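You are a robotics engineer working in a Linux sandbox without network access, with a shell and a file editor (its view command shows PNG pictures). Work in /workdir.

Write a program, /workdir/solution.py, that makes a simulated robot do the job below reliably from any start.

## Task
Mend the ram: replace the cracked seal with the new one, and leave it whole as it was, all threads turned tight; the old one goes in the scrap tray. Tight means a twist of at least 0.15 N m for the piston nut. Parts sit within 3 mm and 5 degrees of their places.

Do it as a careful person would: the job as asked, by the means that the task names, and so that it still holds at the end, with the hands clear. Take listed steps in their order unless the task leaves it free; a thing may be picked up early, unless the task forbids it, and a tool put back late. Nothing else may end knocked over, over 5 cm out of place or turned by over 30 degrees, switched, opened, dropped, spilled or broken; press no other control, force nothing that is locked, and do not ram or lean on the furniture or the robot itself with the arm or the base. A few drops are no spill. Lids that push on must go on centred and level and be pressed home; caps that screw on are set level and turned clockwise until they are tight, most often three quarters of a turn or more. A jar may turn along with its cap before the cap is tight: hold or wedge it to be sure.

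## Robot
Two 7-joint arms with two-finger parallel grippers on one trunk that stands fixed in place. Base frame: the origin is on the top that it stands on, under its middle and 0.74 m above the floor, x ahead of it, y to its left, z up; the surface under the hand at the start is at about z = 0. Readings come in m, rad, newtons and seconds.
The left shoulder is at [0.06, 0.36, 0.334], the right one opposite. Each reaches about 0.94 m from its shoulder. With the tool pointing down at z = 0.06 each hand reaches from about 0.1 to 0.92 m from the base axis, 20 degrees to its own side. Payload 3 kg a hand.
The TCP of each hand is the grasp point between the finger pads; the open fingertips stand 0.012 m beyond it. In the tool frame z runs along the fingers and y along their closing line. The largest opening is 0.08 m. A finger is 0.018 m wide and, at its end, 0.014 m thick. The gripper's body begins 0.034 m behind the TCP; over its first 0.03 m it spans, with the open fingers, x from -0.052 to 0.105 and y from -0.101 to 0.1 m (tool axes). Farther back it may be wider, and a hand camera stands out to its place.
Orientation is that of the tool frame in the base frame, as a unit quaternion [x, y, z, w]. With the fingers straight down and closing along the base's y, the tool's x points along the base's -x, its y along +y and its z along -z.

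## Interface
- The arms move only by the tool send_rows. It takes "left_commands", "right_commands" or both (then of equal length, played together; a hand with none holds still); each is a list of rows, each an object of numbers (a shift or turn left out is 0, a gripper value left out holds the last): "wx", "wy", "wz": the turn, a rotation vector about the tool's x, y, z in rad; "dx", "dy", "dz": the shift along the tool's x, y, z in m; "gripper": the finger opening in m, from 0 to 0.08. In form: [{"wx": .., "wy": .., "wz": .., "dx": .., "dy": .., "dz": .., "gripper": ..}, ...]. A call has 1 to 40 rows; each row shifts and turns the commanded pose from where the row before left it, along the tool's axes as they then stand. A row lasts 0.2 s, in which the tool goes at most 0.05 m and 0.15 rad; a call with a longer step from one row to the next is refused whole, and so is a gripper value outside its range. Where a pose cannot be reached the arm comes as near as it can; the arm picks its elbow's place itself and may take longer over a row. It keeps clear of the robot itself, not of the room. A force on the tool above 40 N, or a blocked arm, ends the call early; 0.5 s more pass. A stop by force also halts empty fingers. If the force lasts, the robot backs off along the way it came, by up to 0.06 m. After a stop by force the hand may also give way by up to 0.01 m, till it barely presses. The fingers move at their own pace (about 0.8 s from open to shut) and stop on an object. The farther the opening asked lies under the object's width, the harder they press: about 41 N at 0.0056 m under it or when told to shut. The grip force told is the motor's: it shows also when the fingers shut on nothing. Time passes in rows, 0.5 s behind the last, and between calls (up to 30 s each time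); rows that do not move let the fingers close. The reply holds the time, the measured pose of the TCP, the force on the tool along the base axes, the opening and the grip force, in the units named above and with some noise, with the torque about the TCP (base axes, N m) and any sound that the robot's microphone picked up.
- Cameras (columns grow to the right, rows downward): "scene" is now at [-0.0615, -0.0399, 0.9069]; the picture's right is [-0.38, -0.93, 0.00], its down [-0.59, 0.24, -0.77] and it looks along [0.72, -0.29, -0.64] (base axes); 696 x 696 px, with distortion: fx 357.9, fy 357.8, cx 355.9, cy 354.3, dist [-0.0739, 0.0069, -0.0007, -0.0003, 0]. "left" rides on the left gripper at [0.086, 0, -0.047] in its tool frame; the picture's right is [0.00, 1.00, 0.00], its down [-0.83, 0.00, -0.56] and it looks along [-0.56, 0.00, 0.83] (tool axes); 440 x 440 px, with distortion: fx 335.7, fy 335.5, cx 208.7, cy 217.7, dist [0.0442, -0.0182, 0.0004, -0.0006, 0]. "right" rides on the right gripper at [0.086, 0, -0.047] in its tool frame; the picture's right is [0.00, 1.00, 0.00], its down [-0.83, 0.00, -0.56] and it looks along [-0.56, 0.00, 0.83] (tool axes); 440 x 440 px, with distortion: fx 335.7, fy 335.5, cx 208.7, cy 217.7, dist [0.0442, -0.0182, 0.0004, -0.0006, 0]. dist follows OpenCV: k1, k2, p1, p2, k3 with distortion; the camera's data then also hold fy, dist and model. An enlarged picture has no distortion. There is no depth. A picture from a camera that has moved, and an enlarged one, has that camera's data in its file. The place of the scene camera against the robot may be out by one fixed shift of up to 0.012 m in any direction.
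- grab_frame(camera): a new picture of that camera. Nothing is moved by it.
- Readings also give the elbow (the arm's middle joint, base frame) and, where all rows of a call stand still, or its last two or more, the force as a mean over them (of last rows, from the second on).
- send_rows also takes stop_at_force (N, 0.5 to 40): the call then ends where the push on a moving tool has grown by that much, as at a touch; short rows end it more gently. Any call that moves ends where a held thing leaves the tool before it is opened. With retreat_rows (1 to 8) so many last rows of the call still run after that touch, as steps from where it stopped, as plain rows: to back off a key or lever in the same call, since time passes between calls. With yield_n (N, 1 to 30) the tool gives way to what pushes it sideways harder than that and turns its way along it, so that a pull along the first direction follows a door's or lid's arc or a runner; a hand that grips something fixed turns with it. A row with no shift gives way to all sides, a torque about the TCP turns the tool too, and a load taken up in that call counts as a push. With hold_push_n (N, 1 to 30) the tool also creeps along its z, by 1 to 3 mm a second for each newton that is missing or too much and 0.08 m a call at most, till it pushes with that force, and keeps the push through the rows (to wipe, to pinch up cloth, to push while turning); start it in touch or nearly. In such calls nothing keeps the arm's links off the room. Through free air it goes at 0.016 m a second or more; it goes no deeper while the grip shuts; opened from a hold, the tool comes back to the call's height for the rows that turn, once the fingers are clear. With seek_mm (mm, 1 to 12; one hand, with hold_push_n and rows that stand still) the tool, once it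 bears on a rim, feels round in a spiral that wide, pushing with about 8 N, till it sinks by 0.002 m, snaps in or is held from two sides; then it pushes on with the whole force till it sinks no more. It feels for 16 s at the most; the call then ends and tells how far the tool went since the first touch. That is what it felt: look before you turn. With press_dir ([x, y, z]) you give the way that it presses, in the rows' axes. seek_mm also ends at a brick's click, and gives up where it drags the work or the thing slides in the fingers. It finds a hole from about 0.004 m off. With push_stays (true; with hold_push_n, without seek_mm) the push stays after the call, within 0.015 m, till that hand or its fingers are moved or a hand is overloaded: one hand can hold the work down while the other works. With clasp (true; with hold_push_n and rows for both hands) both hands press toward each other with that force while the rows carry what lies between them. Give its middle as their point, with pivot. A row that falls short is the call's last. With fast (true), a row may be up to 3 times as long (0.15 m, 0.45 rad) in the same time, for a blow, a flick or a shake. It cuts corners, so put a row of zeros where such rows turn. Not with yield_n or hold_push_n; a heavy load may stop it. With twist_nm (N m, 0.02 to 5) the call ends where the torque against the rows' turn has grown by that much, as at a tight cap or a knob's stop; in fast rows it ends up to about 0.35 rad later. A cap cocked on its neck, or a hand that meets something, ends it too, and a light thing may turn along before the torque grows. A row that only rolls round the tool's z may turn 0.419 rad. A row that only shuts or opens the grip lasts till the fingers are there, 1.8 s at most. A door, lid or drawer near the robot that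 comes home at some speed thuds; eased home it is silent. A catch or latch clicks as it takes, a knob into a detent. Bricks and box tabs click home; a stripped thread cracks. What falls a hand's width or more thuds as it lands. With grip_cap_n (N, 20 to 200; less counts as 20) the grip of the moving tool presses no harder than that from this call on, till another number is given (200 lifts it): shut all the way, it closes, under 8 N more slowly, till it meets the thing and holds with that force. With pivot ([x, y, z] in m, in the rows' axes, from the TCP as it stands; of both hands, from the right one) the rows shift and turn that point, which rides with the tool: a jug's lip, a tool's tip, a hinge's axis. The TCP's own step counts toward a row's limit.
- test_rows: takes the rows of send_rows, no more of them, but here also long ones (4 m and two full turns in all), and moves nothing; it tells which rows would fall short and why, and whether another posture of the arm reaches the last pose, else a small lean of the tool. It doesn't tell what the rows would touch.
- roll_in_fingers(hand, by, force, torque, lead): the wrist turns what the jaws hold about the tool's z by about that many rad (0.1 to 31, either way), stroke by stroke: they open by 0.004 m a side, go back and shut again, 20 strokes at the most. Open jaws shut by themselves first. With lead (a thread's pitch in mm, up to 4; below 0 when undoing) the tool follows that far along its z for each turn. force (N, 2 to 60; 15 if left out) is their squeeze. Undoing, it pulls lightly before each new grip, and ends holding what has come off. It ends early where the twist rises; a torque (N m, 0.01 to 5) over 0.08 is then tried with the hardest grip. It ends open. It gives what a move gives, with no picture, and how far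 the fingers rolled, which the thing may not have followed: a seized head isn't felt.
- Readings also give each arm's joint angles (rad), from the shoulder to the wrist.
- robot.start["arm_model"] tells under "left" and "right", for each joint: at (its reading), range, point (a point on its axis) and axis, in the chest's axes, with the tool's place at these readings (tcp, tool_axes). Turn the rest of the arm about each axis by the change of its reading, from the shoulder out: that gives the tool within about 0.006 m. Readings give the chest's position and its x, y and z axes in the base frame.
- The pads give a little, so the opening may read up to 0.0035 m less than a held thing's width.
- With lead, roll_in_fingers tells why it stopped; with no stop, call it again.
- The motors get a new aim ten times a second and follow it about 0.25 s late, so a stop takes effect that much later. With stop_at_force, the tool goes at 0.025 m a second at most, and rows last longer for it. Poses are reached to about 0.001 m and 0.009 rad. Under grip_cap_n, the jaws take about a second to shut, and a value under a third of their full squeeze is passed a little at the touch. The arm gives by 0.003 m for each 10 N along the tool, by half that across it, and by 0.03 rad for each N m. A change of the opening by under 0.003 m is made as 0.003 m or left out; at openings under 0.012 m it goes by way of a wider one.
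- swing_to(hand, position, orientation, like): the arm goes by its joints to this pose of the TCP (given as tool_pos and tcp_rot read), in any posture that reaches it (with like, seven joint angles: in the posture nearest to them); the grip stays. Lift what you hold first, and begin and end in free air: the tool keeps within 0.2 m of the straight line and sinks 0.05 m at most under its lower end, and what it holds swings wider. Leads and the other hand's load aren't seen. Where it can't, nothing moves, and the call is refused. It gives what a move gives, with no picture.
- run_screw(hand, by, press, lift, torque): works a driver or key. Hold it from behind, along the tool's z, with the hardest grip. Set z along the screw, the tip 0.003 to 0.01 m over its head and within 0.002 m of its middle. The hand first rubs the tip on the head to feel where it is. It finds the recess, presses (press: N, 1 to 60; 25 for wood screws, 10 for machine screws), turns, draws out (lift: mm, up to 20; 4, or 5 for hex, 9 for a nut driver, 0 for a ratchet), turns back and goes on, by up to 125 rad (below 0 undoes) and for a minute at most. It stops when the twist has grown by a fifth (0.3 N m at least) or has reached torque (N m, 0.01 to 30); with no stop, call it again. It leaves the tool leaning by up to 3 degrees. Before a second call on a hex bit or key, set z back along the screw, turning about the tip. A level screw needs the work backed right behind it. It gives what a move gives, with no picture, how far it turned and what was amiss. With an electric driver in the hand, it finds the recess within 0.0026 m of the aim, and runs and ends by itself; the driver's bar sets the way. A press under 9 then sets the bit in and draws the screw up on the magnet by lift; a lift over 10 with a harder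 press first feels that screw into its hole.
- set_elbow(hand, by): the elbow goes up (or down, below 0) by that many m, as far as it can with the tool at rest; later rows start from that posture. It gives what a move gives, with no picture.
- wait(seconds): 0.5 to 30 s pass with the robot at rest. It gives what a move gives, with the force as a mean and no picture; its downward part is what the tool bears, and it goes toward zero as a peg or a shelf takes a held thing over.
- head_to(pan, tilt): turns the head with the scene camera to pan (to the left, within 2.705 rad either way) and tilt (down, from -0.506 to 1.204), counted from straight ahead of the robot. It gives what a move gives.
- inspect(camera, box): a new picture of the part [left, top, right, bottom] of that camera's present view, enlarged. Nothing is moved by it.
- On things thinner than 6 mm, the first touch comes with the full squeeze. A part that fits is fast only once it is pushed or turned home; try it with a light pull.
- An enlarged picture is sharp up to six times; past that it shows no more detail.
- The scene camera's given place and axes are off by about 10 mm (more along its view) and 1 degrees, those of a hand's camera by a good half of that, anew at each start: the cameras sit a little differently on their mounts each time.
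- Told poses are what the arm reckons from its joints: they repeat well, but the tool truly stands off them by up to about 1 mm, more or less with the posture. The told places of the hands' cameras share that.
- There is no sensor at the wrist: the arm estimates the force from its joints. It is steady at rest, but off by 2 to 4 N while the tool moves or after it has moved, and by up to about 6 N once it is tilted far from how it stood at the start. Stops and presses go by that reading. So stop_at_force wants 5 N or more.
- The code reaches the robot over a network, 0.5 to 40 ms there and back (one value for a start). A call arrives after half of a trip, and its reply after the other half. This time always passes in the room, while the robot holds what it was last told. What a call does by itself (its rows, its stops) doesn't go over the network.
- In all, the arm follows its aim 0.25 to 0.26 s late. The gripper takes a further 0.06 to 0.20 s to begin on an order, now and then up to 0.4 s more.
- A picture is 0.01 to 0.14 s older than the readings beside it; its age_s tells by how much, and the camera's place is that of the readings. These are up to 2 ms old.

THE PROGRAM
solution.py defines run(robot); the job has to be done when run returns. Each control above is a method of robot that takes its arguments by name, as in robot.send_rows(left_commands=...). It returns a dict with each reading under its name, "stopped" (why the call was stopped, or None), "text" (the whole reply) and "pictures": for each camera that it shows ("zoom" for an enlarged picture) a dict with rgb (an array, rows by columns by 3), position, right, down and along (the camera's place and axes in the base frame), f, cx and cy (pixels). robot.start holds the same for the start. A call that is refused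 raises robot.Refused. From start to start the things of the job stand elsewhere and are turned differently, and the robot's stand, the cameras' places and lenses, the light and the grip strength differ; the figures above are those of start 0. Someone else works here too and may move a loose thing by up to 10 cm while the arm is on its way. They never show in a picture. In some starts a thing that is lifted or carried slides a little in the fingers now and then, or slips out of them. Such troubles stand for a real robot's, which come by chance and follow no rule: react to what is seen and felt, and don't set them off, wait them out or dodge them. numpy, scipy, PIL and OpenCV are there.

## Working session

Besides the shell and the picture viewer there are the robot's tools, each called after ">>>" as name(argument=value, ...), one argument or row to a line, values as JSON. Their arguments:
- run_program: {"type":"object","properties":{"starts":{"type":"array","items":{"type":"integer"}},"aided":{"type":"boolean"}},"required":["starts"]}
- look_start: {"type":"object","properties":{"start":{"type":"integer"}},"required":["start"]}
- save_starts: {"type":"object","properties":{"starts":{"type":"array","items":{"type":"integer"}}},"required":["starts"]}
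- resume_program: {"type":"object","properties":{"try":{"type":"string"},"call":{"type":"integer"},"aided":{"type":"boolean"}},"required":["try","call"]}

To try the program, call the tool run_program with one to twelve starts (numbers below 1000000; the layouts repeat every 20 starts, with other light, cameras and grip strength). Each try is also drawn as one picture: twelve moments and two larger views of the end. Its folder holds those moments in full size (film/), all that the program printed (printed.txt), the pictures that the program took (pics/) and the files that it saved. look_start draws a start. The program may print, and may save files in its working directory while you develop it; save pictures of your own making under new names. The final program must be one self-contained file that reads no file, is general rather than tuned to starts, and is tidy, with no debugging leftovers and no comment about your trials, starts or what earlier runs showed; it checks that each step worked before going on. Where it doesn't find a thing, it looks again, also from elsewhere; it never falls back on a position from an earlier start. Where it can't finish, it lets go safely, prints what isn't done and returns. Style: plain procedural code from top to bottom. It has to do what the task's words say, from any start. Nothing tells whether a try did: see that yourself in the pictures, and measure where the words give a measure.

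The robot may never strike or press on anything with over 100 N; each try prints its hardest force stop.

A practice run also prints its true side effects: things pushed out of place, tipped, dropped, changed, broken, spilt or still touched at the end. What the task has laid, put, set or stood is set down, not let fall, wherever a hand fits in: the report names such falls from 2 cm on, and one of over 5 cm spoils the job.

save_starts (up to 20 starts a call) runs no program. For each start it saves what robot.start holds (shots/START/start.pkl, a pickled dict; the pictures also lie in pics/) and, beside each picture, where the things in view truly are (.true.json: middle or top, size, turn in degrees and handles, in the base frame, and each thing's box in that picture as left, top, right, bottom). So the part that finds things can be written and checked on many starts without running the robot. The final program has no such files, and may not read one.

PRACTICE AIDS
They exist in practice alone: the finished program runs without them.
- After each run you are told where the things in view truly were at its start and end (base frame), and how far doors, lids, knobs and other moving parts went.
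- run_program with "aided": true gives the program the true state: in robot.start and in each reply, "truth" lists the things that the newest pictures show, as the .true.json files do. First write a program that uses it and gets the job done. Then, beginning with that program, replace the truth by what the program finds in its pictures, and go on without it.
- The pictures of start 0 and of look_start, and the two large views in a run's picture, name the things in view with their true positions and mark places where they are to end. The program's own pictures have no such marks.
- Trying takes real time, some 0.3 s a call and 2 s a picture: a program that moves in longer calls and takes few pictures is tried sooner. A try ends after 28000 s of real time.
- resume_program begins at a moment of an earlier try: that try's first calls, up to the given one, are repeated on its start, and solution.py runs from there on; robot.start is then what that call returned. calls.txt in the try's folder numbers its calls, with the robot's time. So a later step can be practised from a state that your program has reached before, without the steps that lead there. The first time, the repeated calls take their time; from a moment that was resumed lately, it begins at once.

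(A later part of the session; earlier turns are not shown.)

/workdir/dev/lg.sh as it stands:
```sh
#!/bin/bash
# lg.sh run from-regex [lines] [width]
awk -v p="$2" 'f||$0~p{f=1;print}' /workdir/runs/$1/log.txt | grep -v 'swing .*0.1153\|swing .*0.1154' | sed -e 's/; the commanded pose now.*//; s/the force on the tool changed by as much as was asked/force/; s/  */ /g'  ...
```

>>> run_program(
  starts=[0,1,4,6,7,11,12,14],
  aided=true,
)

```text
start 0: the program ran to its end; ended at 1360 s after 619 calls; force stops 0; side effects: none; picture: runs/022_start0/film.png
truly, at the start (base frame, m): piston body middle [0.55, -0.06, 0.083], turned 0.0 degrees; guide ring middle [0.55, -0.06, 0.072], turned 0.0 degrees; backing ring middle [0.55, -0.06, 0.079], turned 0.0 degrees; new seal middle [0.52, -0.183, 0.005], turned -76.0 degrees; backing ring middle [0.55, -0.06, 0.095], turned 0.0 degrees; guide ring middle [0.55, -0.06, 0.102], turned 0.0 degrees; piston plate middle [0.55, -0.06, 0.112], turned 0.0 degrees; buffer ring middle [0.55, -0.06, 0.121], turned 0.0 degrees; cushion sleeve middle [0.55, -0.06, 0.135], turned 0.0 degrees; thick washer middle [0.55, -0.06, 0.148], turned 0.0 degrees; piston nut middle [0.55, -0.06, 0.157], turned 0.0 degrees; cracked seal middle [0.55, -0.06, 0.087], turned 0.0 degrees; ram scrap top [0.828, -0.108, 0.004], turned 26.0 degrees; leaflet middle [0.569, 0.271, 0.133], turned 18.0 degrees
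truly, at the end (base frame, m): 
Not done: the new seal is not to be found.

start 1: the program ran to its end; ended at 932 s after 539 calls; force stops 0; side effects: none; picture: runs/022_start1/film.png
truly, at the start (base frame, m): guide ring middle [0.29, -0.2, 0.072], turned -90.0 degrees; new seal middle [0.349, -0.018, 0.013], turned 162.0 degrees; guide ring middle [0.29, -0.2, 0.102], turned -90.0 degrees; piston plate middle [0.29, -0.2, 0.112], turned -90.0 degrees; buffer ring middle [0.29, -0.2, 0.121], turned -90.0 degrees; thick washer middle [0.29, -0.2, 0.148], turned -90.0 degrees; piston nut middle [0.29, -0.2, 0.157], turned -90.0 degrees; cracked seal middle [0.29, -0.2, 0.087], turned -90.0 degrees; ram scrap top [0.345, -0.538, 0.004], turned -103.0 degrees; leaflet middle [0.605, -0.112, 0.133], turned -81.0 degrees; seal block middle [0.295, -0.016, 0.008], turned -76.0 degrees; scrap tray middle [0.345, -0.538, 0.016], turned -103.0 degrees
truly, at the end (base frame, m): piston body middle [0.421, -0.061, 0.023], turned -71.0 degrees; new seal middle [0.421, -0.061, 0.029], turned -177.0 degrees; backing ring middle [0.3, -0.39, 0.003], turned -60.0 degrees; guide ring middle [0.33, 0.15, 0.004], turned -150.0 degrees; piston plate middle [0.211, 0.09, 0.005], turned 150.0 degrees; buffer ring middle [0.149, 0.0, 0.005], turned -149.0 degrees; cushion sleeve middle [0.089, -0.181, 0.01], turned -90.0 degrees; thick washer middle [0.12, -0.09, 0.003], turned -60.0 degrees; piston nut middle [0.39, -0.33, 0.007], turned -60.0 degrees; cracked seal middle [0.356, -0.538, 0.009], turned -134.0 degrees; ram scrap top [0.345, -0.538, 0.004], turned -103.0 degrees
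Not done: the new seal is not to be found.

start 4: the program ran to its end; ended at 687 s after 332 calls; force stops 0; side effects: none; picture: runs/022_start4/film.png
truly, at the start (base frame, m): new seal middle [0.054, -0.139, 0.016], turned -122.0 degrees; guide ring middle [0.276, -0.219, 0.102], turned -45.0 degrees; piston plate middle [0.276, -0.219, 0.112], turned -45.0 degrees; buffer ring middle [0.276, -0.219, 0.121], turned -45.0 degrees; cushion sleeve middle [0.276, -0.219, 0.135], turned -45.0 degrees; thick washer middle [0.276, -0.219, 0.148], turned -45.0 degrees; piston nut middle [0.276, -0.219, 0.157], turned -45.0 degrees; cracked seal middle [0.276, -0.219, 0.087], turned -45.0 degrees; ram scrap top [0.392, -0.535, 0.004], turned -48.0 degrees; scrap tray middle [0.392, -0.535, 0.016], turned -48.0 degrees; leaflet middle [0.428, -0.026, 0.133], turned -58.0 degrees
truly, at the end (base frame, m): piston body middle [0.276, -0.219, 0.083], turned -45.0 degrees; guide ring middle [0.276, -0.219, 0.072], turned -45.0 degrees; backing ring middle [0.276, -0.219, 0.079], turned -45.0 degrees; new seal middle [0.054, -0.139, 0.016], turned -122.0 degrees; backing ring middle [0.359, 0.268, 0.003], turned -28.0 degrees; guide ring middle [0.089, 0.088, 0.004], turned -57.0 degrees; piston plate middle [0.271, 0.239, 0.005], turned 30.0 degrees; buffer ring middle [0.119, 0.18, 0.005], turned -90.0 degrees; cushion sleeve middle [0.149, 0.03, 0.01], turned -60.0 degrees; thick washer middle [0.21, -0.029, 0.003], turned -120.0 degrees; piston nut middle [0.36, -0.36, 0.007], turned -1.0 degrees; cracked seal middle [0.4, -0.528, 0.009], turned -63.0 degrees; ram scrap top [0.392, -0.535, 0.004], turned -48.0 degrees
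Not done: the new seal could not be picked up.

start 6: the program ran to its end; ended at 491 s after 231 calls; force stops 0; side effects: none; picture: runs/022_start6/film.png
truly, at the start (base frame, m): piston body middle [0.55, -0.06, 0.083], turned 0.0 degrees; guide ring middle [0.55, -0.06, 0.072], turned 0.0 degrees; new seal middle [0.609, -0.008, 0.015], turned -148.0 degrees; backing ring middle [0.55, -0.06, 0.095], turned 0.0 degrees; guide ring middle [0.55, -0.06, 0.102], turned 0.0 degrees; piston plate middle [0.55, -0.06, 0.112], turned 0.0 degrees; buffer ring middle [0.55, -0.06, 0.121], turned 0.0 degrees; cushion sleeve middle [0.55, -0.06, 0.135], turned 0.0 degrees; thick washer middle [0.55, -0.06, 0.148], turned 0.0 degrees; piston nut middle [0.55, -0.06, 0.157], turned 0.0 degrees; cracked seal middle [0.55, -0.06, 0.087], turned 0.0 degrees; ram scrap top [0.794, -0.205, 0.004], turned -20.0 degrees; leaflet middle [0.562, 0.226, 0.133], turned -18.0 degrees; seal block middle [0.389, -0.22, 0.008], turned -30.0 degrees; scrap tray middle [0.794, -0.205, 0.016], turned -20.0 degrees
truly, at the end (base frame, m): piston body middle [0.55, -0.06, 0.083], turned 0.0 degrees; guide ring middle [0.55, -0.06, 0.072], turned 0.0 degrees; backing ring middle [0.55, -0.06, 0.079], turned 0.0 degrees; new seal middle [0.609, -0.008, 0.015], turned -148.0 degrees; backing ring middle [0.55, -0.06, 0.095], turned 0.0 degrees; guide ring middle [0.55, -0.06, 0.102], turned 0.0 degrees; piston plate middle [0.511, -0.27, 0.005], turned 151.0 degrees; buffer ring middle [0.359, 0.059, 0.005], turned 31.0 degrees; cushion sleeve middle [0.45, 0.06, 0.01], turned 90.0 degrees; thick washer middle [0.39, -0.03, 0.003], turned 0.0 degrees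; piston nut middle [0.57, -0.209, 0.007], turned -31.0 degrees; cracked seal middle [0.55, -0.06, 0.087], turned 0.0 degrees; ram scrap top [0.794, -0.205, 0.004], turned -20.0 degrees
Not done: no way to the guide ring is free.

start 7: the program ran to its end; ended at 1066 s after 589 calls; force stops 0; side effects: none; picture: runs/022_start7/film.png
truly, at the start (base frame, m): new seal middle [0.172, -0.012, 0.016], turned -97.0 degrees; guide ring middle [0.19, -0.15, 0.102], turned -90.0 degrees; piston plate middle [0.19, -0.15, 0.112], turned -90.0 degrees; buffer ring middle [0.19, -0.15, 0.121], turned -90.0 degrees; thick washer middle [0.19, -0.15, 0.148], turned -90.0 degrees; piston nut middle [0.19, -0.15, 0.157], turned -90.0 degrees; cracked seal middle [0.19, -0.15, 0.087], turned -90.0 degrees; ram scrap top [0.276, -0.37, 0.004], turned -123.0 degrees; scrap tray middle [0.276, -0.37, 0.016], turned -123.0 degrees; ram tube middle [0.56, -0.59, 0.049], turned 0.0 degrees; leaflet middle [0.546, -0.188, 0.133], turned -99.0 degrees
truly, at the end (base frame, m): piston body middle [0.09, 0.12, 0.023], turned -91.0 degrees; new seal middle [0.091, 0.119, 0.027], turned -54.0 degrees; backing ring middle [0.328, 0.182, 0.003], turned -31.0 degrees; guide ring middle [0.211, 0.149, 0.004], turned -150.0 degrees; piston plate middle [0.39, 0.09, 0.005], turned 31.0 degrees; buffer ring middle [0.359, -0.181, 0.005], turned 150.0 degrees; cushion sleeve middle [0.301, 0.091, 0.01], turned -60.0 degrees; thick washer middle [0.33, 0.001, 0.003], turned -29.0 degrees; piston nut middle [0.33, -0.09, 0.007], turned -90.0 degrees; cracked seal middle [0.277, -0.371, 0.009], turned 159.0 degrees; ram scrap top [0.276, -0.37, 0.004], turned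 -123.0 degrees
Not done: the new seal is not to be found.

start 11: the program ran to its end; ended at 889 s after 447 calls; force stops 1, the hardest at 54 N; side effects: none; picture: runs/022_start11/film.png
truly, at the start (base frame, m): piston body middle [0.276, -0.148, 0.083], turned -45.0 degrees; guide ring middle [0.276, -0.148, 0.072], turned -45.0 degrees; backing ring middle [0.276, -0.148, 0.079], turned -45.0 degrees; new seal middle [0.131, -0.006, 0.015], turned 128.0 degrees; backing ring middle [0.276, -0.148, 0.095], turned -45.0 degrees; guide ring middle [0.276, -0.148, 0.102], turned -45.0 degrees; piston plate middle [0.276, -0.148, 0.112], turned -45.0 degrees; buffer ring middle [0.276, -0.148, 0.121], turned -45.0 degrees; cushion sleeve middle [0.276, -0.148, 0.135], turned -45.0 degrees; thick washer middle [0.276, -0.148, 0.148], turned -45.0 degrees; piston nut middle [0.276, -0.148, 0.157], turned -45.0 degrees; cracked seal middle [0.276, -0.148, 0.087], turned -45.0 degrees; ram scrap top [0.434, -0.341, 0.004], turned -15.0 degrees; leaflet middle [0.433, 0.038, 0.133], turned -26.0 degrees; scrap tray middle [0.434, -0.341, 0.016], turned -15.0 degrees
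truly, at the end (base frame, m): 
Not done: the new seal could not be picked up.

start 12: the program ran to its end; ended at 934 s after 523 calls; force stops 0; side effects: none; picture: runs/022_start12/film.png
truly, at the start (base frame, m): piston body middle [0.55, -0.06, 0.083], turned 0.0 degrees; guide ring middle [0.55, -0.06, 0.072], turned 0.0 degrees; backing ring middle [0.55, -0.06, 0.079], turned 0.0 degrees; new seal middle [0.558, -0.199, 0.005], turned 169.0 degrees; backing ring middle [0.55, -0.06, 0.095], turned 0.0 degrees; guide ring middle [0.55, -0.06, 0.102], turned 0.0 degrees; piston plate middle [0.55, -0.06, 0.112], turned 0.0 degrees; buffer ring middle [0.55, -0.06, 0.121], turned 0.0 degrees; cushion sleeve middle [0.55, -0.06, 0.135], turned 0.0 degrees; thick washer middle [0.55, -0.06, 0.148], turned 0.0 degrees; piston nut middle [0.55, -0.06, 0.157], turned 0.0 degrees; cracked seal middle [0.55, -0.06, 0.087], turned 0.0 degrees; ram scrap top [0.878, -0.137, 0.004], turned 0.0 degrees; leaflet middle [0.424, 0.242, 0.133], turned 17.0 degrees
truly, at the end (base frame, m): piston body middle [0.632, -0.239, 0.023], turned -58.0 degrees; new seal middle [0.632, -0.24, 0.027], turned 141.0 degrees; backing ring middle [0.331, -0.163, 0.003], turned 96.0 degrees; guide ring middle [0.481, -0.331, 0.004], turned 57.0 degrees; piston plate middle [0.75, 0.06, 0.005], turned 30.0 degrees; buffer ring middle [0.751, -0.032, 0.005], turned -156.0 degrees; cushion sleeve middle [0.39, -0.209, 0.01], turned -30.0 degrees; thick washer middle [0.39, -0.12, 0.003], turned 31.0 degrees; piston nut middle [0.66, 0.06, 0.007], turned 0.0 degrees; cracked seal middle [0.853, -0.137, 0.009], turned 32.0 degrees; ram scrap top [0.878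, -0.137, 0.004], turned 0.0 degrees
Not done: the new seal is not to be found.

start 14: the program ran to its end; ended at 914 s after 528 calls; force stops 0; side effects: none; picture: runs/022_start14/film.png
truly, at the start (base frame, m): new seal middle [0.077, -0.1, 0.014], turned -2.0 degrees; guide ring middle [0.276, -0.148, 0.102], turned -45.0 degrees; piston plate middle [0.276, -0.148, 0.112], turned -45.0 degrees; buffer ring middle [0.276, -0.148, 0.121], turned -45.0 degrees; cushion sleeve middle [0.276, -0.148, 0.135], turned -45.0 degrees; thick washer middle [0.276, -0.148, 0.148], turned -45.0 degrees; piston nut middle [0.276, -0.148, 0.157], turned -45.0 degrees; cracked seal middle [0.276, -0.148, 0.087], turned -45.0 degrees; ram scrap top [0.499, -0.397, 0.004], turned -52.0 degrees; leaflet middle [0.385, 0.148, 0.133], turned -37.0 degrees; scrap tray middle [0.499, -0.397, 0.016], turned -52.0 degrees
truly, at the end (base frame, m): piston body middle [0.3, -0.392, 0.023], turned -4.0 degrees; new seal middle [0.301, -0.391, 0.027], turned 50.0 degrees; backing ring middle [0.181, 0.033, 0.003], turned 4.0 degrees; guide ring middle [0.571, -0.12, 0.004], turned -120.0 degrees; piston plate middle [0.449, -0.119, 0.005], turned -120.0 degrees; buffer ring middle [0.509, -0.241, 0.005], turned 30.0 degrees; cushion sleeve middle [0.238, -0.331, 0.01], turned -30.0 degrees; thick washer middle [0.421, -0.209, 0.003], turned 180.0 degrees; piston nut middle [0.359, -0.301, 0.007], turned -89.0 degrees; cracked seal middle [0.509, -0.391, 0.009], turned -39.0 degrees; ram scrap top [0.499, -0.397, 0.004], turned -52.0 degrees
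Not done: the new seal is not to be found.
```

```bash
cd /workdir; dev/lg.sh 022_start1 'mount new seal' 70 230; tail -2 runs/022_start*/log.txt | grep END
```

```text
[ 607.0] mount new seal @302
[ 607.0] shift new seal (left 0.8378) @302
[ 607.0] pick new seal (<right c1.1 az-41 l33 [ 0.3513 -0.015 0.0257]> <right c1.1 az-45 l23 [ 0.3517 -0.0157 0.0252]> ..398) @302
[ 615.4] first_reached (<right c1.1 az-41 l33 [ 0.3513 -0.015 0.0257]> <right c1.1 az-45 l23 [ 0.3517 -0.0157 0.0252]> ..398) 0.0654 -> <right c1.1 az-41 l33 [ 0.3513 -0.015 0.0257]> 5s
[ 623.4] close_on right new seal ([ 0.3486 -0.0178 0.0135] tilt18) -> True TRUE [0.35, -0.017, 0.013] y161.0 t19 p[ 0.352 -0.0143 0.0249] op0.0493 F[1.9, 1.2, 8.9] 5s
[ 625.0] pick -> right TRUE [0.349, -0.02, 0.061] y161.0 t19 14s
[ 625.0] park right (left 0.8378) @315
[ 627.5] first_reached (<right c3.6 az-52 l36 [ 0.4187 -0.0884 0.0171]> <right c3.6 az-22 l36 [0.4181 0.0007 0.0171]> ..145) -> <right c3.6 az-52 l36 [ 0.4187 -0.0884 0.0171]> 
[ 632.1] bear_down right 0.0146 5 -> 0.0004 TRUE [0.422, -0.09, 0.005] y162.0 t0 p[ 0.4193 -0.0883 0.0175] op0.0493 F[-0.7, -0.3, 3.4] 
[ 634.4] find_flat (#56) new seal [ 0.4206 -0.09 0.005 ] -> (0.7947 ([ 0.4214 -0.089 0.0051] tilt0)) TRUE [0.422, -0.09, 0.005] y162.0 t0 
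[ 634.4] set_down <right c3.6 az-52 l36 [ 0.4187 -0.0884 0.0171]> -> True 7s
[ 634.4] park -> True p[ 0.4188 -0.0889 0.0667] op0.0594 F[-0.2, 0.2, 0.3] 10s
[ 634.4] shift -> None TRUE [0.422, -0.09, 0.005] y162.0 t0 25s
[ 634.4] pick new seal (<left c1.9 az-15 l48 [ 0.4186 -0.0882 0.0168]> <left c2.0 az-30 l48 [ 0.4189 -0.0876 0.0168]> ..6) @323
[ 650.7] first_reached (<left c1.9 az-15 l48 [ 0.4186 -0.0882 0.0168]> <left c2.0 az-30 l48 [ 0.4189 -0.0876 0.0168]> ..6) 0.0654 -> <left c1.9 az-15 l48 [ 0.4186 -0.0882 0.0168]> 10s
[ 650.7] find_flat (#57) new seal [ 0.4214 -0.089 0.0051] -> (0.8295 ([ 0.4213 -0.0883 0.0051] tilt0)) TRUE [0.422, -0.09, 0.005] y162.0 t0 
[ 658.6] close_on left new seal ([ 0.4213 -0.0883 0.0051] tilt0) -> True TRUE [0.422, -0.089, 0.005] y162.0 t0 p[ 0.4185 -0.0878 0.0171] op0.0498 F[-1.8, 0.9, -1.1] 5s
[ 660.1] pick -> left TRUE [0.422, -0.088, 0.055] y162.0 t0 18s
[ 660.1] put_on new seal @340
[ 663.3] first_reached (<left c0.1 az-16 l48 [ 0.2872 -0.198 0.099 ]> <left c0.1 az-31 l48 [ 0.2875 -0.1973 0.099 ]> ..17) -> <left c0.1 az-16 l48 [ 0.2872 -0.198 0.099 ]> 3s
[ 663.3] find_held #58 new seal ([ 0.2897 -0.1981 0.1859] tilt0) -> (0.7247 ([ 0.2904 -0.1975 0.187 ] tilt0)) TRUE [0.291, -0.198, 0.186] y161.0 t1 
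[ 667.1] find_held #59 new seal ([ 0.2894 -0.1979 0.1823] tilt0) -> (0.7603 ([ 0.2894 -0.1979 0.1824] tilt0)) TRUE [0.29, -0.199, 0.181] y161.0 t0 
[ 670.9] line_up left new seal -> True TRUE [0.29, -0.199, 0.181] y161.0 t0 p[ 0.286 -0.1978 0.1932] op0.0498 F[-2.4, -0.3, -1.2] 9s
[ 679.0] bear_down left 0.0292 30 -> 0.0010 TRUE [0.29, -0.2, 0.087] y161.0 t0 p[ 0.2864 -0.1991 0.0988] op0.0498 F[-1.9, 4.8, 22.3] 9s
[ 679.0] thread_on left new seal 0.0870 -> True TRUE [0.29, -0.2, 0.087] y161.0 t0 p[ 0.2864 -0.1991 0.0988] op0.0498 F[-1.9, 4.8, 22.3] 13s
[ 688.1] bear_down left -0.0046 30 -> -0.0047 p[ 0.2854 -0.1985 0.102 ] op0.0493 F[-18.9, 4.1, 8.9] 3s
[ 690.2] press_on left new seal 30 -> -0.0047 TRUE [0.292, -0.199, 0.177] y156.0 t5 p[ 0.2872 -0.1977 0.1934] op0.049 F[-16.5, -6.0, -18.9] 22s
[ 690.2] put_on -> False TRUE [0.292, -0.199, 0.177] y156.0 t5 51s
[ 690.2] recover new seal [ 0.2872 -0.1977 0.1934] @364
[ 698.2] swing left ([ 0.2872 -0.198 0.35 ] tilt48) -> True p[ 0.2873 -0.1981 0.3497] op0.065 F[-2.1, -0.5, -1.5] 
[ 700.1] first_reached (<left c0.0 az-15 l48 [ 0.2872 -0.198 0.0987]> <left c0.1 az-30 l48 [ 0.2875 -0.1973 0.0987]> ..17) 0.0654 -> <left c0.0 az-15 l48 [ 0.2872 -0.198 0.0987]> 5s
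[ 713.7] bear_down left 0.0912 10 -> 0.0015 p[ 0.2872 -0.1987 0.1082] op0.0412 F[-0.3, 1.1, 11.0] 10s
[ 715.8] press_on left new seal 10 -> 0.0015 TRUE [0.29, -0.2, 0.089] y153.0 t4 p[ 0.2874 -0.1969 0.2002] op0.0409 F[-2.5, 1.2, -1.7] 13s
[ 715.8] recover -> None TRUE [0.29, -0.2, 0.089] y153.0 t4 24s
[ 715.8] strip new seal @382
[ 718.5] first_reached (<left c0.0 az-15 l48 [ 0.2872 -0.198 0.0987]> <left c0.1 az-30 l48 [ 0.2875 -0.1973 0.0987]> ..17) 0.0654 -> <left c0.0 az-15 l48 [ 0.2872 -0.198 0.0987]> 
[ 729.0] close_on left new seal ([ 0.2899 -0.1989 0.087 ] tilt0) -> True TRUE [0.29, -0.2, 0.089] y153.0 t4 p[ 0.2871 -0.199 0.0984] op0.0493 F[-2.4, -3.2, -0.8] 8s
[ 734.6] park left None @396
[ 738.3] first_reached (<left c2.0 az14 l48 [ 0.4174 -0.0607 0.0164]> <left c2.9 az74 l48 [0.3893 0.0574 0.0164]> ..29) -> <left c2.0 az14 l48 [ 0.4174 -0.0607 0.0164]> 10s
[ 740.4] #400 send_rows: stopped in row 4 (left hand): force
[ 741.6] #401 send_rows: stopped in row 3 (left hand): force
[ 741.6] bear_down left 0.0222 5 -> 0.0220 TRUE [0.42, -0.061, 0.029] y-177.0 t4 p[ 0.4178 -0.0619 0.0384] op0.0493 F[-1.3, 0.0, -4.3] 
[ 743.6] find_flat (#62) new seal [ 0.4204 -0.0612 0.005 ] -> (0.3744 ([ 0.4234 -0.0615 0.005 ] tilt0)) TRUE [0.421, -0.061, 0.029] y-177.0 t4 
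[ 743.6] set_down <left c2.0 az14 l48 [ 0.4174 -0.0607 0.0164]> -> False 9s
[ 743.6] park -> False p[ 0.4169 -0.0608 0.066 ] op0.0594 F[-1.1, -0.4, -1.3] 19s
[ 743.6] recover new seal [ 0.4169 -0.0608 0.066 ] @404
[ 745.3] search new seal [ 0.4169 -0.0608 0.066 ] @406
[ 751.8] find_lying (#64) new seal [ 0.4169 -0.0608 0. ] -> (0.4413 ([ 0.4297 -0.0608 0.0155] tilt2)) TRUE [0.421, -0.061, 0.029] y-177.0 t4 
[ 751.8] find_lying (#65) new seal [0.4169 0.1992 0. ] -> (0.0000 None) TRUE [0.421, -0.061, 0.029] y-177.0 t4 
[ 751.8] find_lying (#66) new seal [ 0.1569 -0.0608 0. ] -> (0.6216 ([ 0.2259 -0.1578 0.0242] tilt70)) TRUE [0.421, -0.061, 0.029] y-177.0 t4 
[ 751.8] find_lying (#67) new seal [ 0.4169 -0.3208 0. ] -> (0.4360 ([ 0.2546 -0.2057 0.0247] tilt62)) TRUE [0.421, -0.061, 0.029] y-177.0 t4 
[ 751.8] find_lying (#68) new seal [ 0.1569 -0.3208 0. ] -> (0.6468 ([ 0.2259 -0.1765 0.0241] tilt70)) TRUE [0.421, -0.061, 0.029] y-177.0 t4 
[ 751.8] find_lying (#69) new seal [0.1569 0.1992 0. ] -> (0.0000 None) TRUE [0.421, -0.061, 0.029] y-177.0 t4 
[ 751.8] find_lying (#70) new seal [ 0.6769 -0.3208 0. ] -> (0.4045 ([ 0.5299 -0.25 0.0251] tilt60)) TRUE [0.421, -0.061, 0.029] y-177.0 t4 
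[ 751.8] find_lying (#71) new seal [0.6769 0.1992 0. ] -> (0.0000 None) TRUE [0.421, -0.061, 0.029] y-177.0 t4 
[ 751.8] find_lying (#72) new seal [0.4169 0.4592 0. ] -> (0.0000 None) TRUE [0.421, -0.061, 0.029] y-177.0 t4 
[ 751.8] find_lying (#73) new seal [ 0.4169 -0.5808 0. ] -> (0.0000 None) TRUE [0.421, -0.061, 0.029] y-177.0 t4 
[ 751.8] find_lying (#74) new seal [-0.1031 -0.0608 0. ] -> (0.0000 None) TRUE [0.421, -0.061, 0.029] y-177.0 t4 
[ 751.8] find_lying (#75) new seal [-0.1031 -0.3208 0. ] -> (0.0000 None) TRUE [0.421, -0.061, 0.029] y-177.0 t4 
[ 751.8] find_lying (#76) new seal [0.1569 0.4592 0. ] -> (0.0000 None) TRUE [0.421, -0.061, 0.029] y-177.0 t4 
[ 751.8] find_lying (#77) new seal [-0.1031 0.1992 0. ] -> (0.0000 None) TRUE [0.421, -0.061, 0.029] y-177.0 t4 
[ 751.8] find_lying (#78) new seal [0.6769 0.4592 0. ] -> (0.0000 None) TRUE [0.421, -0.061, 0.029] y-177.0 t4 
[ 751.8] find_lying (#79) new seal [ 0.6769 -0.5808 0. ] -> (0.0000 None) TRUE [0.421, -0.061, 0.029] y-177.0 t4 
[ 751.8] find_lying (#80) new seal [-0.1031 -0.5808 0. ] -> (0.0000 None) TRUE [0.421, -0.061, 0.029] y-177.0 t4 
[ 751.8] find_lying (#81) new seal [ 0.4169 -0.8408 0. ] -> (0.2723 ([ 0.3959 -0.84 0.0197] tilt37)) TRUE [0.421, -0.061, 0.029] y-177.0 t4 
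[ 771.4] find_lying (#82 #83) new seal [ 0.2259 -0.1765 0.0241] -> (0.4764 ([ 0.2311 -0.1834 0.0259] tilt89)) TRUE [0.421, -0.061, 0.029] y-177.0 t4 
[ 771.4] look_closely new seal [ 0.2259 -0.1765 0.0241] -> False TRUE [0.421, -0.061, 0.029] y-177.0 t4 12s
[ 784.8] find_lying (#84 #85) new seal [ 0.2259 -0.1578 0.0242] -> (0.6282 ([ 0.2329 -0.1918 0.0269] tilt85)) TRUE [0.421, -0.061, 0.029] y-177.0 t4 
[ 784.8] look_closely new seal [ 0.2259 -0.1578 0.0242] -> False TRUE [0.421, -0.061, 0.029] y-177.0 t4 11s
[ 791.5] find_lying (#86) new seal [ 0.4169 -0.0608 0. ] -> (0.6389 ([ 0.4205 -0.0596 0.0179] tilt1)) TRUE [0.421, -0.061, 0.029] y-177.0 t4 tail: option used in invalid context -- 2
```

```bash
cd /workdir && for s in 7 12 14; do echo == $s; dev/lg.sh 022_start$s 'put_on new seal' 22 230; done
```

```text
== 7
[ 744.0] put_on new seal @389
[ 748.4] first_reached (<left c0.1 az180 l48 [ 0.1922 -0.1506 0.0985]> <left c0.2 az165 l48 [ 0.1921 -0.1514 0.0985]> ..13) -> <left c0.1 az180 l48 [ 0.1922 -0.1506 0.0985]> 5s
[ 748.4] find_held #63 new seal ([ 0.1868 -0.1514 0.1862] tilt0) -> (0.7208 ([ 0.1854 -0.152 0.1866] tilt0)) TRUE [0.186, -0.151, 0.186] y-54.0 t0 
[ 752.4] find_held #64 new seal ([ 0.188 -0.1507 0.182 ] tilt0) -> (0.6840 ([ 0.1891 -0.1505 0.1809] tilt0)) TRUE [0.189, -0.15, 0.181] y-54.0 t0 
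[ 756.4] line_up left new seal -> True TRUE [0.189, -0.151, 0.182] y-54.0 t0 p[ 0.1923 -0.1503 0.1939] op0.0493 F[-0.5, 2.1, -1.2] 9s
[ 768.2] bear_down left 0.0303 30 -> -0.0006 TRUE [0.19, -0.151, 0.087] y-54.0 t0 p[ 0.1936 -0.1507 0.0986] op0.0493 F[-2.0, 8.8, 24.8] 11s
[ 768.2] thread_on left new seal 0.0870 -> True TRUE [0.19, -0.151, 0.087] y-54.0 t0 p[ 0.1936 -0.1507 0.0986] op0.0493 F[-2.0, 8.8, 24.8] 17s
[ 777.4] bear_down left -0.0039 30 -> -0.0040 p[ 0.192 -0.1507 0.1027] op0.0491 F[-7.6, 9.4, 14.2] 3s
[ 779.6] press_on left new seal 30 -> -0.0040 TRUE [0.192, -0.151, 0.184] y-54.0 t2 p[ 0.1935 -0.1507 0.2004] op0.049 F[0.3, 0.6, -4.6] 22s
[ 779.6] put_on -> False TRUE [0.192, -0.151, 0.184] y-54.0 t2 57s
[ 779.6] recover new seal [ 0.1935 -0.1507 0.2004] @417
[ 784.4] first_reached (<left c0.0 az180 l48 [ 0.1921 -0.1507 0.0987]> <left c0.0 az165 l48 [ 0.192 -0.1515 0.0987]> ..12) 0.0654 -> <left c0.0 az180 l48 [ 0.1921 -0.1507 0.0987]> 
[ 798.2] bear_down left 0.0912 10 -> -0.0001 p[ 0.1949 -0.1519 0.1066] op0.041 F[0.8, 2.4, 9.1] 8s
[ 800.4] press_on left new seal 10 -> -0.0001 TRUE [0.19, -0.151, 0.087] y-54.0 t0 p[ 0.1906 -0.1495 0.201 ] op0.041 F[-0.2, 2.3, -1.7] 12s
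[ 800.4] recover -> None TRUE [0.19, -0.151, 0.087] y-54.0 t0 19s
[ 800.4] strip new seal @430
[ 803.1] first_reached (<left c0.0 az180 l48 [ 0.1921 -0.1507 0.0987]> <left c0.0 az165 l48 [ 0.192 -0.1515 0.0987]> ..12) 0.0654 -> <left c0.0 az180 l48 [ 0.1921 -0.1507 0.0987]> 
[ 814.3] close_on left new seal ([ 0.1889 -0.1507 0.087 ] tilt0) -> True TRUE [0.19, -0.151, 0.087] y-54.0 t0 p[ 0.1914 -0.1509 0.099 ] op0.0493 F[0.3, 2.2, -0.9] 8s
[ 819.9] park left None @444
[ 824.3] first_reached (<left c4.0 az180 l48 [0.0925 0.1201 0.017 ]> <left c4.3 az180 l48 [0.0925 0.0901 0.017 ]> ..11) -> <left c4.0 az180 l48 [0.0925 0.1201 0.017 ]> 13s
[ 826.4] #448 send_rows: stopped in row 4 (left hand): force
[ 827.4] #449 send_rows: stopped in row 3 (left hand): force
== 12
[ 648.8] put_on new seal @325
[ 651.8] first_reached (<left c0.1 az75 l48 [ 0.5494 -0.0647 0.0991]> <left c0.1 az60 l48 [ 0.5484 -0.0643 0.0991]> ..20) -> <left c0.1 az75 l48 [ 0.5494 -0.0647 0.0991]> 4s
[ 651.8] find_held #49 new seal ([ 0.5508 -0.0617 0.1861] tilt0) -> (0.7207 ([ 0.5515 -0.062 0.1866] tilt0)) TRUE [0.551, -0.061, 0.186] y-161.0 t0 
[ 655.8] line_up left new seal -> True TRUE [0.55, -0.061, 0.181] y-161.0 t0 p[ 0.5491 -0.0647 0.1936] op0.0494 F[-1.4, 1.3, -0.5] 5s
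[ 664.8] bear_down left 0.0299 30 -> 0.0003 TRUE [0.551, -0.061, 0.087] y-161.0 t0 p[ 0.5495 -0.0651 0.0989] op0.0494 F[-6.9, 6.1, 19.4] 11s
[ 664.8] thread_on left new seal 0.0870 -> True TRUE [0.551, -0.061, 0.087] y-161.0 t0 p[ 0.5495 -0.0651 0.0989] op0.0494 F[-6.9, 6.1, 19.4] 16s
[ 674.4] bear_down left -0.0041 30 -> -0.0042 p[ 0.5497 -0.0634 0.1025] op0.049 F[-4.8, 10.9, 11.6] 
[ 676.5] press_on left new seal 30 -> -0.0042 TRUE [0.55, -0.063, 0.184] y-161.0 t3 p[ 0.5493 -0.0655 0.2001] op0.049 F[-1.4, 4.3, -3.8] 17s
[ 676.5] put_on -> False TRUE [0.55, -0.063, 0.184] y-161.0 t3 45s
[ 676.5] recover new seal [ 0.5493 -0.0655 0.2001] @345
[ 681.9] first_reached (<left c0.0 az75 l48 [ 0.5496 -0.0637 0.0987]> <left c0.0 az60 l48 [ 0.5489 -0.0634 0.0987]> ..20) 0.0654 -> <left c0.0 az75 l48 [ 0.5496 -0.0637 0.0987]> 
[ 695.6] bear_down left 0.0909 10 -> -0.0001 p[ 0.55 -0.0666 0.1066] op0.041 F[-1.3, 1.1, 5.1] 7s
[ 697.8] press_on left new seal 10 -> -0.0001 TRUE [0.55, -0.06, 0.087] y-158.0 t0 p[ 0.5493 -0.0627 0.2031] op0.041 F[-1.0, -0.3, 0.3] 11s
[ 697.8] recover -> None TRUE [0.55, -0.06, 0.087] y-158.0 t0 19s
[ 697.8] strip new seal @358
[ 700.5] first_reached (<left c0.0 az75 l48 [ 0.5496 -0.0637 0.0987]> <left c0.0 az60 l48 [ 0.5489 -0.0634 0.0987]> ..20) 0.0654 -> <left c0.0 az75 l48 [ 0.5496 -0.0637 0.0987]> 
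[ 711.5] close_on left new seal ([ 0.5504 -0.0611 0.087 ] tilt0) -> True TRUE [0.55, -0.06, 0.087] y-159.0 t0 p[ 0.5494 -0.0633 0.0986] op0.0496 F[-1.2, 0.4, -0.8] 8s
[ 717.2] park left None @372
[ 721.4] first_reached (<left c2.0 az15 l48 [ 0.6277 -0.2406 0.0166]> <left c2.1 az-15 l48 [ 0.5977 -0.2694 0.0166]> ..57) -> <left c2.0 az15 l48 [ 0.6277 -0.2406 0.0166]> 12s
[ 723.6] #376 send_rows: stopped in row 4 (left hand): force
[ 725.0] #377 send_rows: stopped in row 4 (left hand): force
[ 725.0] bear_down left 0.0218 5 -> 0.0218 TRUE [0.631, -0.24, 0.027] y141.0 t0 p[ 0.6273 -0.2409 0.0384] op0.0496 F[-0.8, -0.8, -0.7] 4s
== 14
[ 631.0] put_on new seal @326
[ 634.5] first_reached (<left c0.1 az166 l48 [ 0.2806 -0.1493 0.0978]> <left c0.1 az151 l48 [ 0.2802 -0.1502 0.0978]> ..19) -> <left c0.1 az166 l48 [ 0.2806 -0.1493 0.0978]> 4s
[ 634.5] find_held #57 new seal ([ 0.2768 -0.1481 0.1845] tilt0) -> (0.7449 ([ 0.2768 -0.1481 0.1848] tilt0)) TRUE [0.275, -0.148, 0.184] y9.0 t0 
[ 638.4] line_up left new seal -> True TRUE [0.276, -0.148, 0.182] y9.0 t0 p[ 0.2811 -0.1494 0.1928] op0.05 F[-2.1, -0.6, -0.2] 5s
[ 650.1] bear_down left 0.0293 30 -> -0.0001 TRUE [0.277, -0.149, 0.087] y9.0 t0 p[ 0.2815 -0.1502 0.0974] op0.05 F[-6.3, 3.5, 23.7] 9s
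[ 650.1] thread_on left new seal 0.0870 -> True TRUE [0.277, -0.149, 0.087] y9.0 t0 p[ 0.2815 -0.1502 0.0974] op0.05 F[-6.3, 3.5, 23.7] 16s
[ 657.7] bear_down left -0.0044 30 -> -0.0045 p[ 0.2796 -0.1491 0.1022] op0.05 F[-9.1, 5.6, 9.3] 3s
[ 659.8] press_on left new seal 30 -> -0.0045 TRUE [0.278, -0.149, 0.187] y10.0 t1 p[ 0.2806 -0.15 0.2018] op0.05 F[-2.2, -2.2, -6.1] 15s
[ 659.8] put_on -> False TRUE [0.278, -0.149, 0.187] y10.0 t1 42s
[ 659.8] recover new seal [ 0.2806 -0.15 0.2018] @348
[ 664.3] first_reached (<left c0.0 az165 l48 [ 0.2799 -0.149 0.0987]> <left c0.0 az180 l48 [ 0.28 -0.1483 0.0987]> ..19) 0.0654 -> <left c0.0 az165 l48 [ 0.2799 -0.149 0.0987]> 
[ 678.1] bear_down left 0.0911 10 -> -0.0005 p[ 0.2823 -0.1503 0.1062] op0.0408 F[-2.5, -1.5, 8.1] 8s
[ 680.2] press_on left new seal 10 -> -0.0005 TRUE [0.277, -0.149, 0.087] y5.0 t0 p[ 0.2798 -0.1476 0.2019] op0.0408 F[-2.1, -1.2, -0.6] 11s
[ 680.2] recover -> None TRUE [0.277, -0.149, 0.087] y5.0 t0 18s
[ 680.2] strip new seal @361
[ 682.7] first_reached (<left c0.0 az165 l48 [ 0.2799 -0.149 0.0987]> <left c0.0 az180 l48 [ 0.28 -0.1483 0.0987]> ..19) 0.0654 -> <left c0.0 az165 l48 [ 0.2799 -0.149 0.0987]> 
[ 690.7] close_on left new seal ([ 0.2772 -0.1486 0.087 ] tilt0) -> True TRUE [0.277, -0.148, 0.087] y5.0 t0 p[ 0.2801 -0.1494 0.0989] op0.05 F[-2.6, -1.3, -1.8] 6s
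[ 696.3] park left None @372
[ 700.4] first_reached (<left c2.7 az-150 l48 [ 0.3027 -0.3886 0.0169]> <left c3.5 az-120 l48 [ 0.3016 -0.4474 0.0169]> ..20) -> <left c2.7 az-150 l48 [ 0.3027 -0.3886 0.0169]> 11s
[ 702.5] #376 send_rows: stopped in row 4 (left hand): force
[ 703.9] #377 send_rows: stopped in row 4 (left hand): force
[ 703.9] bear_down left 0.0218 5 -> 0.0218 TRUE [0.301, -0.391, 0.027] y50.0 t0 p[ 0.3036 -0.3894 0.0387] op0.05 F[-1.6, -0.8, -2.9] 
```

```bash
cd /workdir && sed -n 330,347p runs/022_start12/calls.txt | cut -c1-260; for s in 0 1 4 6 7 11 12 14; do grep END runs/022_start$s/log.txt; done
```

```text
330 653.0 s send_rows
331 653.9 s send_rows
332 654.9 s send_rows
333 655.8 s send_rows
334 659.1 s send_rows
335 660.0 s send_rows
336 664.8 s send_rows
337 666.6 s send_rows
338 667.7 s send_rows
339 669.3 s send_rows
340 670.3 s send_rows
341 671.2 s send_rows
342 672.1 s send_rows
343 673.1 s send_rows
344 674.4 s send_rows
345 676.5 s send_rows
346 677.7 s send_rows
347 679.3 s send_rows
[1359.6] END 1579s real 619 calls 124 pictures 370s cpu 327 MB
[ 932.0] END 996s real 539 calls 104 pictures 47s cpu 174 MB
[ 686.8] END 790s real 331 calls 49 pictures 66s cpu 180 MB
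[ 490.7] END 530s real 231 calls 58 pictures 30s cpu 181 MB
[1065.8] END 1096s real 588 calls 98 pictures 61s cpu 189 MB
[ 888.5] END 990s real 446 calls 61 pictures 107s cpu 258 MB
[ 934.4] END 1005s real 522 calls 96 pictures 46s cpu 175 MB
[ 914.3] END 1004s real 528 calls 103 pictures 53s cpu 186 MB
```

```bash
cd /workdir && dev/lg.sh 022_start0 'mount new seal' 50 230; echo; dev/lg.sh 022_start6 'strip guide' 30 230
```

```text
[ 939.7] mount new seal @341
[ 939.7] pick new seal (<left c0.4 az45 l48 [ 0.5171 -0.1842 0.0168]> <left c0.5 az30 l48 [ 0.5166 -0.1836 0.0168]> ..5) @341
[ 957.5] first_reached (<left c0.4 az45 l48 [ 0.5171 -0.1842 0.0168]> <left c0.5 az30 l48 [ 0.5166 -0.1836 0.0168]> ..5) 0.0654 -> <left c0.4 az45 l48 [ 0.5171 -0.1842 0.0168]> 11s
[ 957.5] find_flat (#67) new seal [ 0.5191 -0.1822 0.005 ] -> (0.8125 ([ 0.5187 -0.1833 0.005 ] tilt0)) TRUE [0.52, -0.183, 0.005] y-76.0 t0 
[ 966.0] close_on left new seal ([ 0.5187 -0.1833 0.005 ] tilt0) -> True TRUE [0.52, -0.183, 0.005] y-76.0 t0 p[ 0.5164 -0.1851 0.016 ] op0.0494 F[-0.3, -1.3, 0.9] 5s
[ 967.5] pick -> left TRUE [0.52, -0.183, 0.005] y-76.0 t0 19s
[ 967.5] put_on new seal @358
[ 968.8] #360 send_rows: stopped in row 4 (left hand): the held thing left the tool; the commanded pose is now the measured one
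[ 968.8] TRAVEL FAILED left [ 0.5482 -0.0629 0.197 ] [ 0.9091 0.7672 0.0008 1.3305 -0.6367 1.6219 -0.7625] at [ 0.5172 -0.1853 0.1716] [ 1.007 0.853 0.089 1.274 -0.871 1.414 -0.955]
[ 968.8] first_reached (<left c0.1 az75 l48 [ 0.5482 -0.0629 0.098 ]> <left c0.1 az60 l48 [ 0.5475 -0.0626 0.098 ]> ..20) -> None 
[ 968.8] put_on -> False TRUE [0.52, -0.183, 0.005] y-76.0 t0 
[ 968.8] recover new seal [ 0.5172 -0.1853 0.1716] @360
[ 971.3] search new seal [ 0.5172 -0.1853 0.1716] @362
[ 978.7] find_flat (#69) new seal [ 0.5217 -0.1751 0.005 ] -> (0.9433 ([ 0.5221 -0.1752 0.005 ] tilt0)) TRUE [0.52, -0.183, 0.005] y-76.0 t0 
[ 978.7] find_lying (#69) new seal [ 0.5172 -0.1853 0. ] -> (0.9433 ([ 0.5221 -0.1752 0.005 ] tilt0)) TRUE [0.52, -0.183, 0.005] y-76.0 t0 
[ 993.9] find_flat (#70 #71) new seal [ 0.5216 -0.1736 0.005 ] -> (0.9495 ([ 0.5213 -0.1734 0.0051] tilt0)) TRUE [0.52, -0.183, 0.005] y-76.0 t0 
[ 993.9] find_lying (#70 #71) new seal [ 0.5221 -0.1752 0.005 ] -> (0.9495 ([ 0.5213 -0.1734 0.0051] tilt0)) TRUE [0.52, -0.183, 0.005] y-76.0 t0 
[ 993.9] look_closely new seal [ 0.5221 -0.1752 0.005 ] -> True TRUE [0.52, -0.183, 0.005] y-76.0 t0 12s
[ 993.9] search -> None TRUE [0.52, -0.183, 0.005] y-76.0 t0 19s
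[ 993.9] recover -> None TRUE [0.52, -0.183, 0.005] y-76.0 t0 21s
[ 993.9] pick new seal (<left c0.6 az60 l48 [ 0.5199 -0.1759 0.0168]> <left c0.8 az45 l48 [ 0.5193 -0.1755 0.0168]> ..5) @376
[1007.4] swing left ([ 0.5199 -0.1759 0.35 ] tilt48) -> True p[ 0.5198 -0.1761 0.3503] op0.0658 F[1.3, -1.1, 1.0] 3s
[1010.0] first_reached (<left c0.6 az60 l48 [ 0.5199 -0.1759 0.0168]> <left c0.8 az45 l48 [ 0.5193 -0.1755 0.0168]> ..5) 0.0654 -> <left c0.6 az60 l48 [ 0.5199 -0.1759 0.0168]> 10s
[1010.0] find_flat (#72) new seal [ 0.5213 -0.1734 0.0051] -> (0.6687 ([ 0.5211 -0.1747 0.0051] tilt0)) TRUE [0.52, -0.183, 0.005] y-76.0 t0 
[1010.0] search new seal [ 0.5213 -0.1734 0.0051] @385
[1017.8] find_lying (#74) new seal [ 0.5213 -0.1734 0. ] -> (0.9381 ([ 0.5181 -0.174 0.0107] tilt1)) TRUE [0.52, -0.183, 0.005] y-76.0 t0 
[1032.8] find_flat (#75 #76) new seal [ 0.5217 -0.1737 0.005 ] -> (0.9347 ([ 0.5213 -0.1736 0.005 ] tilt0)) TRUE [0.52, -0.183, 0.005] y-76.0 t0 
[1032.8] find_lying (#75 #76) new seal [ 0.5181 -0.174 0.0107] -> (0.9347 ([ 0.5213 -0.1736 0.005 ] tilt0)) TRUE [0.52, -0.183, 0.005] y-76.0 t0 
[1032.8] look_closely new seal [ 0.5181 -0.174 0.0107] -> True TRUE [0.52, -0.183, 0.005] y-76.0 t0 12s
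[1032.8] search -> None TRUE [0.52, -0.183, 0.005] y-76.0 t0 20s
[1032.8] pick -> None TRUE [0.52, -0.183, 0.005] y-76.0 t0 31s
[1032.8] pick new seal (<left c0.6 az60 l48 [ 0.5198 -0.1762 0.0168]> <left c0.8 az45 l48 [ 0.5192 -0.1757 0.0168]> ..5) @399
[1045.0] swing left ([ 0.5198 -0.1762 0.35 ] tilt48) -> True p[ 0.5195 -0.1762 0.3504] op0.0658 F[0.3, -0.6, 2.2] 3s
[1047.7] first_reached (<left c0.6 az60 l48 [ 0.5198 -0.1762 0.0168]> <left c0.8 az45 l48 [ 0.5192 -0.1757 0.0168]> ..5) 0.0654 -> <left c0.6 az60 l48 [ 0.5198 -0.1762 0.0168]> 10s
[1047.7] find_flat (#77) new seal [ 0.5213 -0.1736 0.005 ] -> (0.7358 ([ 0.5211 -0.1749 0.0051] tilt0)) TRUE [0.52, -0.183, 0.005] y-76.0 t0 
[1052.2] close_on left new seal ([ 0.5211 -0.1749 0.0051] tilt0) -> True TRUE [0.52, -0.183, 0.005] y-76.0 t0 p[ 0.5195 -0.1776 0.0172] op0.0498 F[0.6, -0.8, 1.5] 
[1053.8] pick -> left TRUE [0.52, -0.183, 0.005] y-76.0 t0 15s
[1053.8] put_on new seal @411
[1056.9] first_reached (<left c0.1 az75 l48 [ 0.5481 -0.0631 0.0991]> <left c0.1 az90 l48 [ 0.549 -0.0632 0.0991]> ..20) -> <left c0.1 az75 l48 [ 0.5481 -0.0631 0.0991]> 4s
[1056.9] find_held #78 new seal ([ 0.5494 -0.0604 0.1863] tilt0) -> (0.6269 ([ 0.549 -0.0598 0.188 ] tilt0)) TRUE [0.52, -0.183, 0.005] y-76.0 t0 
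[1060.9] line_up left new seal -> True TRUE [0.52, -0.183, 0.005] y-76.0 t0 p[ 0.5479 -0.064 0.1924] op0.0498 F[0.9, -1.2, 0.5] 5s
[1072.8] bear_down left 0.0296 30 -> 0.0017 TRUE [0.52, -0.183, 0.005] y-76.0 t0 p[ 0.5489 -0.0649 0.0992] op0.0498 F[-3.9, 1.4, 22.5] 10s
[1072.8] thread_on left new seal 0.0870 -> True TRUE [0.52, -0.183, 0.005] y-76.0 t0 p[ 0.5489 -0.0649 0.0992] op0.0498 F[-3.9, 1.4, 22.5] 18s
[1081.4] bear_down left -0.0051 30 -> -0.0051 p[ 0.5489 -0.0618 0.1016] op0.0498 F[6.2, 5.7, 9.4] 
[1083.5] press_on left new seal 30 -> -0.0051 TRUE [0.52, -0.183, 0.005] y-76.0 t0 p[ 0.5461 -0.0639 0.1998] op0.0496 F[5.3, -1.6, -3.8] 20s
[1083.5] put_on -> False TRUE [0.52, -0.183, 0.005] y-76.0 t0 49s
[1083.5] recover new seal [ 0.5461 -0.0639 0.1998] @434
[1088.7] first_reached (<left c0.0 az75 l48 [ 0.5482 -0.0628 0.0987]> <left c0.0 az60 l48 [ 0.5475 -0.0626 0.0987]> ..20) 0.0654 -> <left c0.0 az75 l48 [ 0.5482 -0.0628 0.0987]> 
[1101.6] bear_down left 0.0909 10 -> 0.0006 p[ 0.5481 -0.065 0.1073] op0.0418 F[1.6, -0.8, 7.9] 8s
[1103.8] press_on left new seal 10 -> 0.0006 TRUE [0.52, -0.183, 0.005] y-76.0 t0 p[ 0.5474 -0.0622 0.2028] op0.0416 F[0.0, -1.3, -0.3] 10s

[ 483.9] strip guide ring @226
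[ 483.9] first_reached () 0.0640 -> None 
[ 490.0] swing right ([ 0.1152 -0.8479 0.4067] tilt6) -> True p[ 0.1147 -0.8476 0.4066] op0.08 F[0.5, -0.2, 0.4] 
[ 490.7] END 530s real 231 calls 58 pictures 30s cpu 181 MB
```

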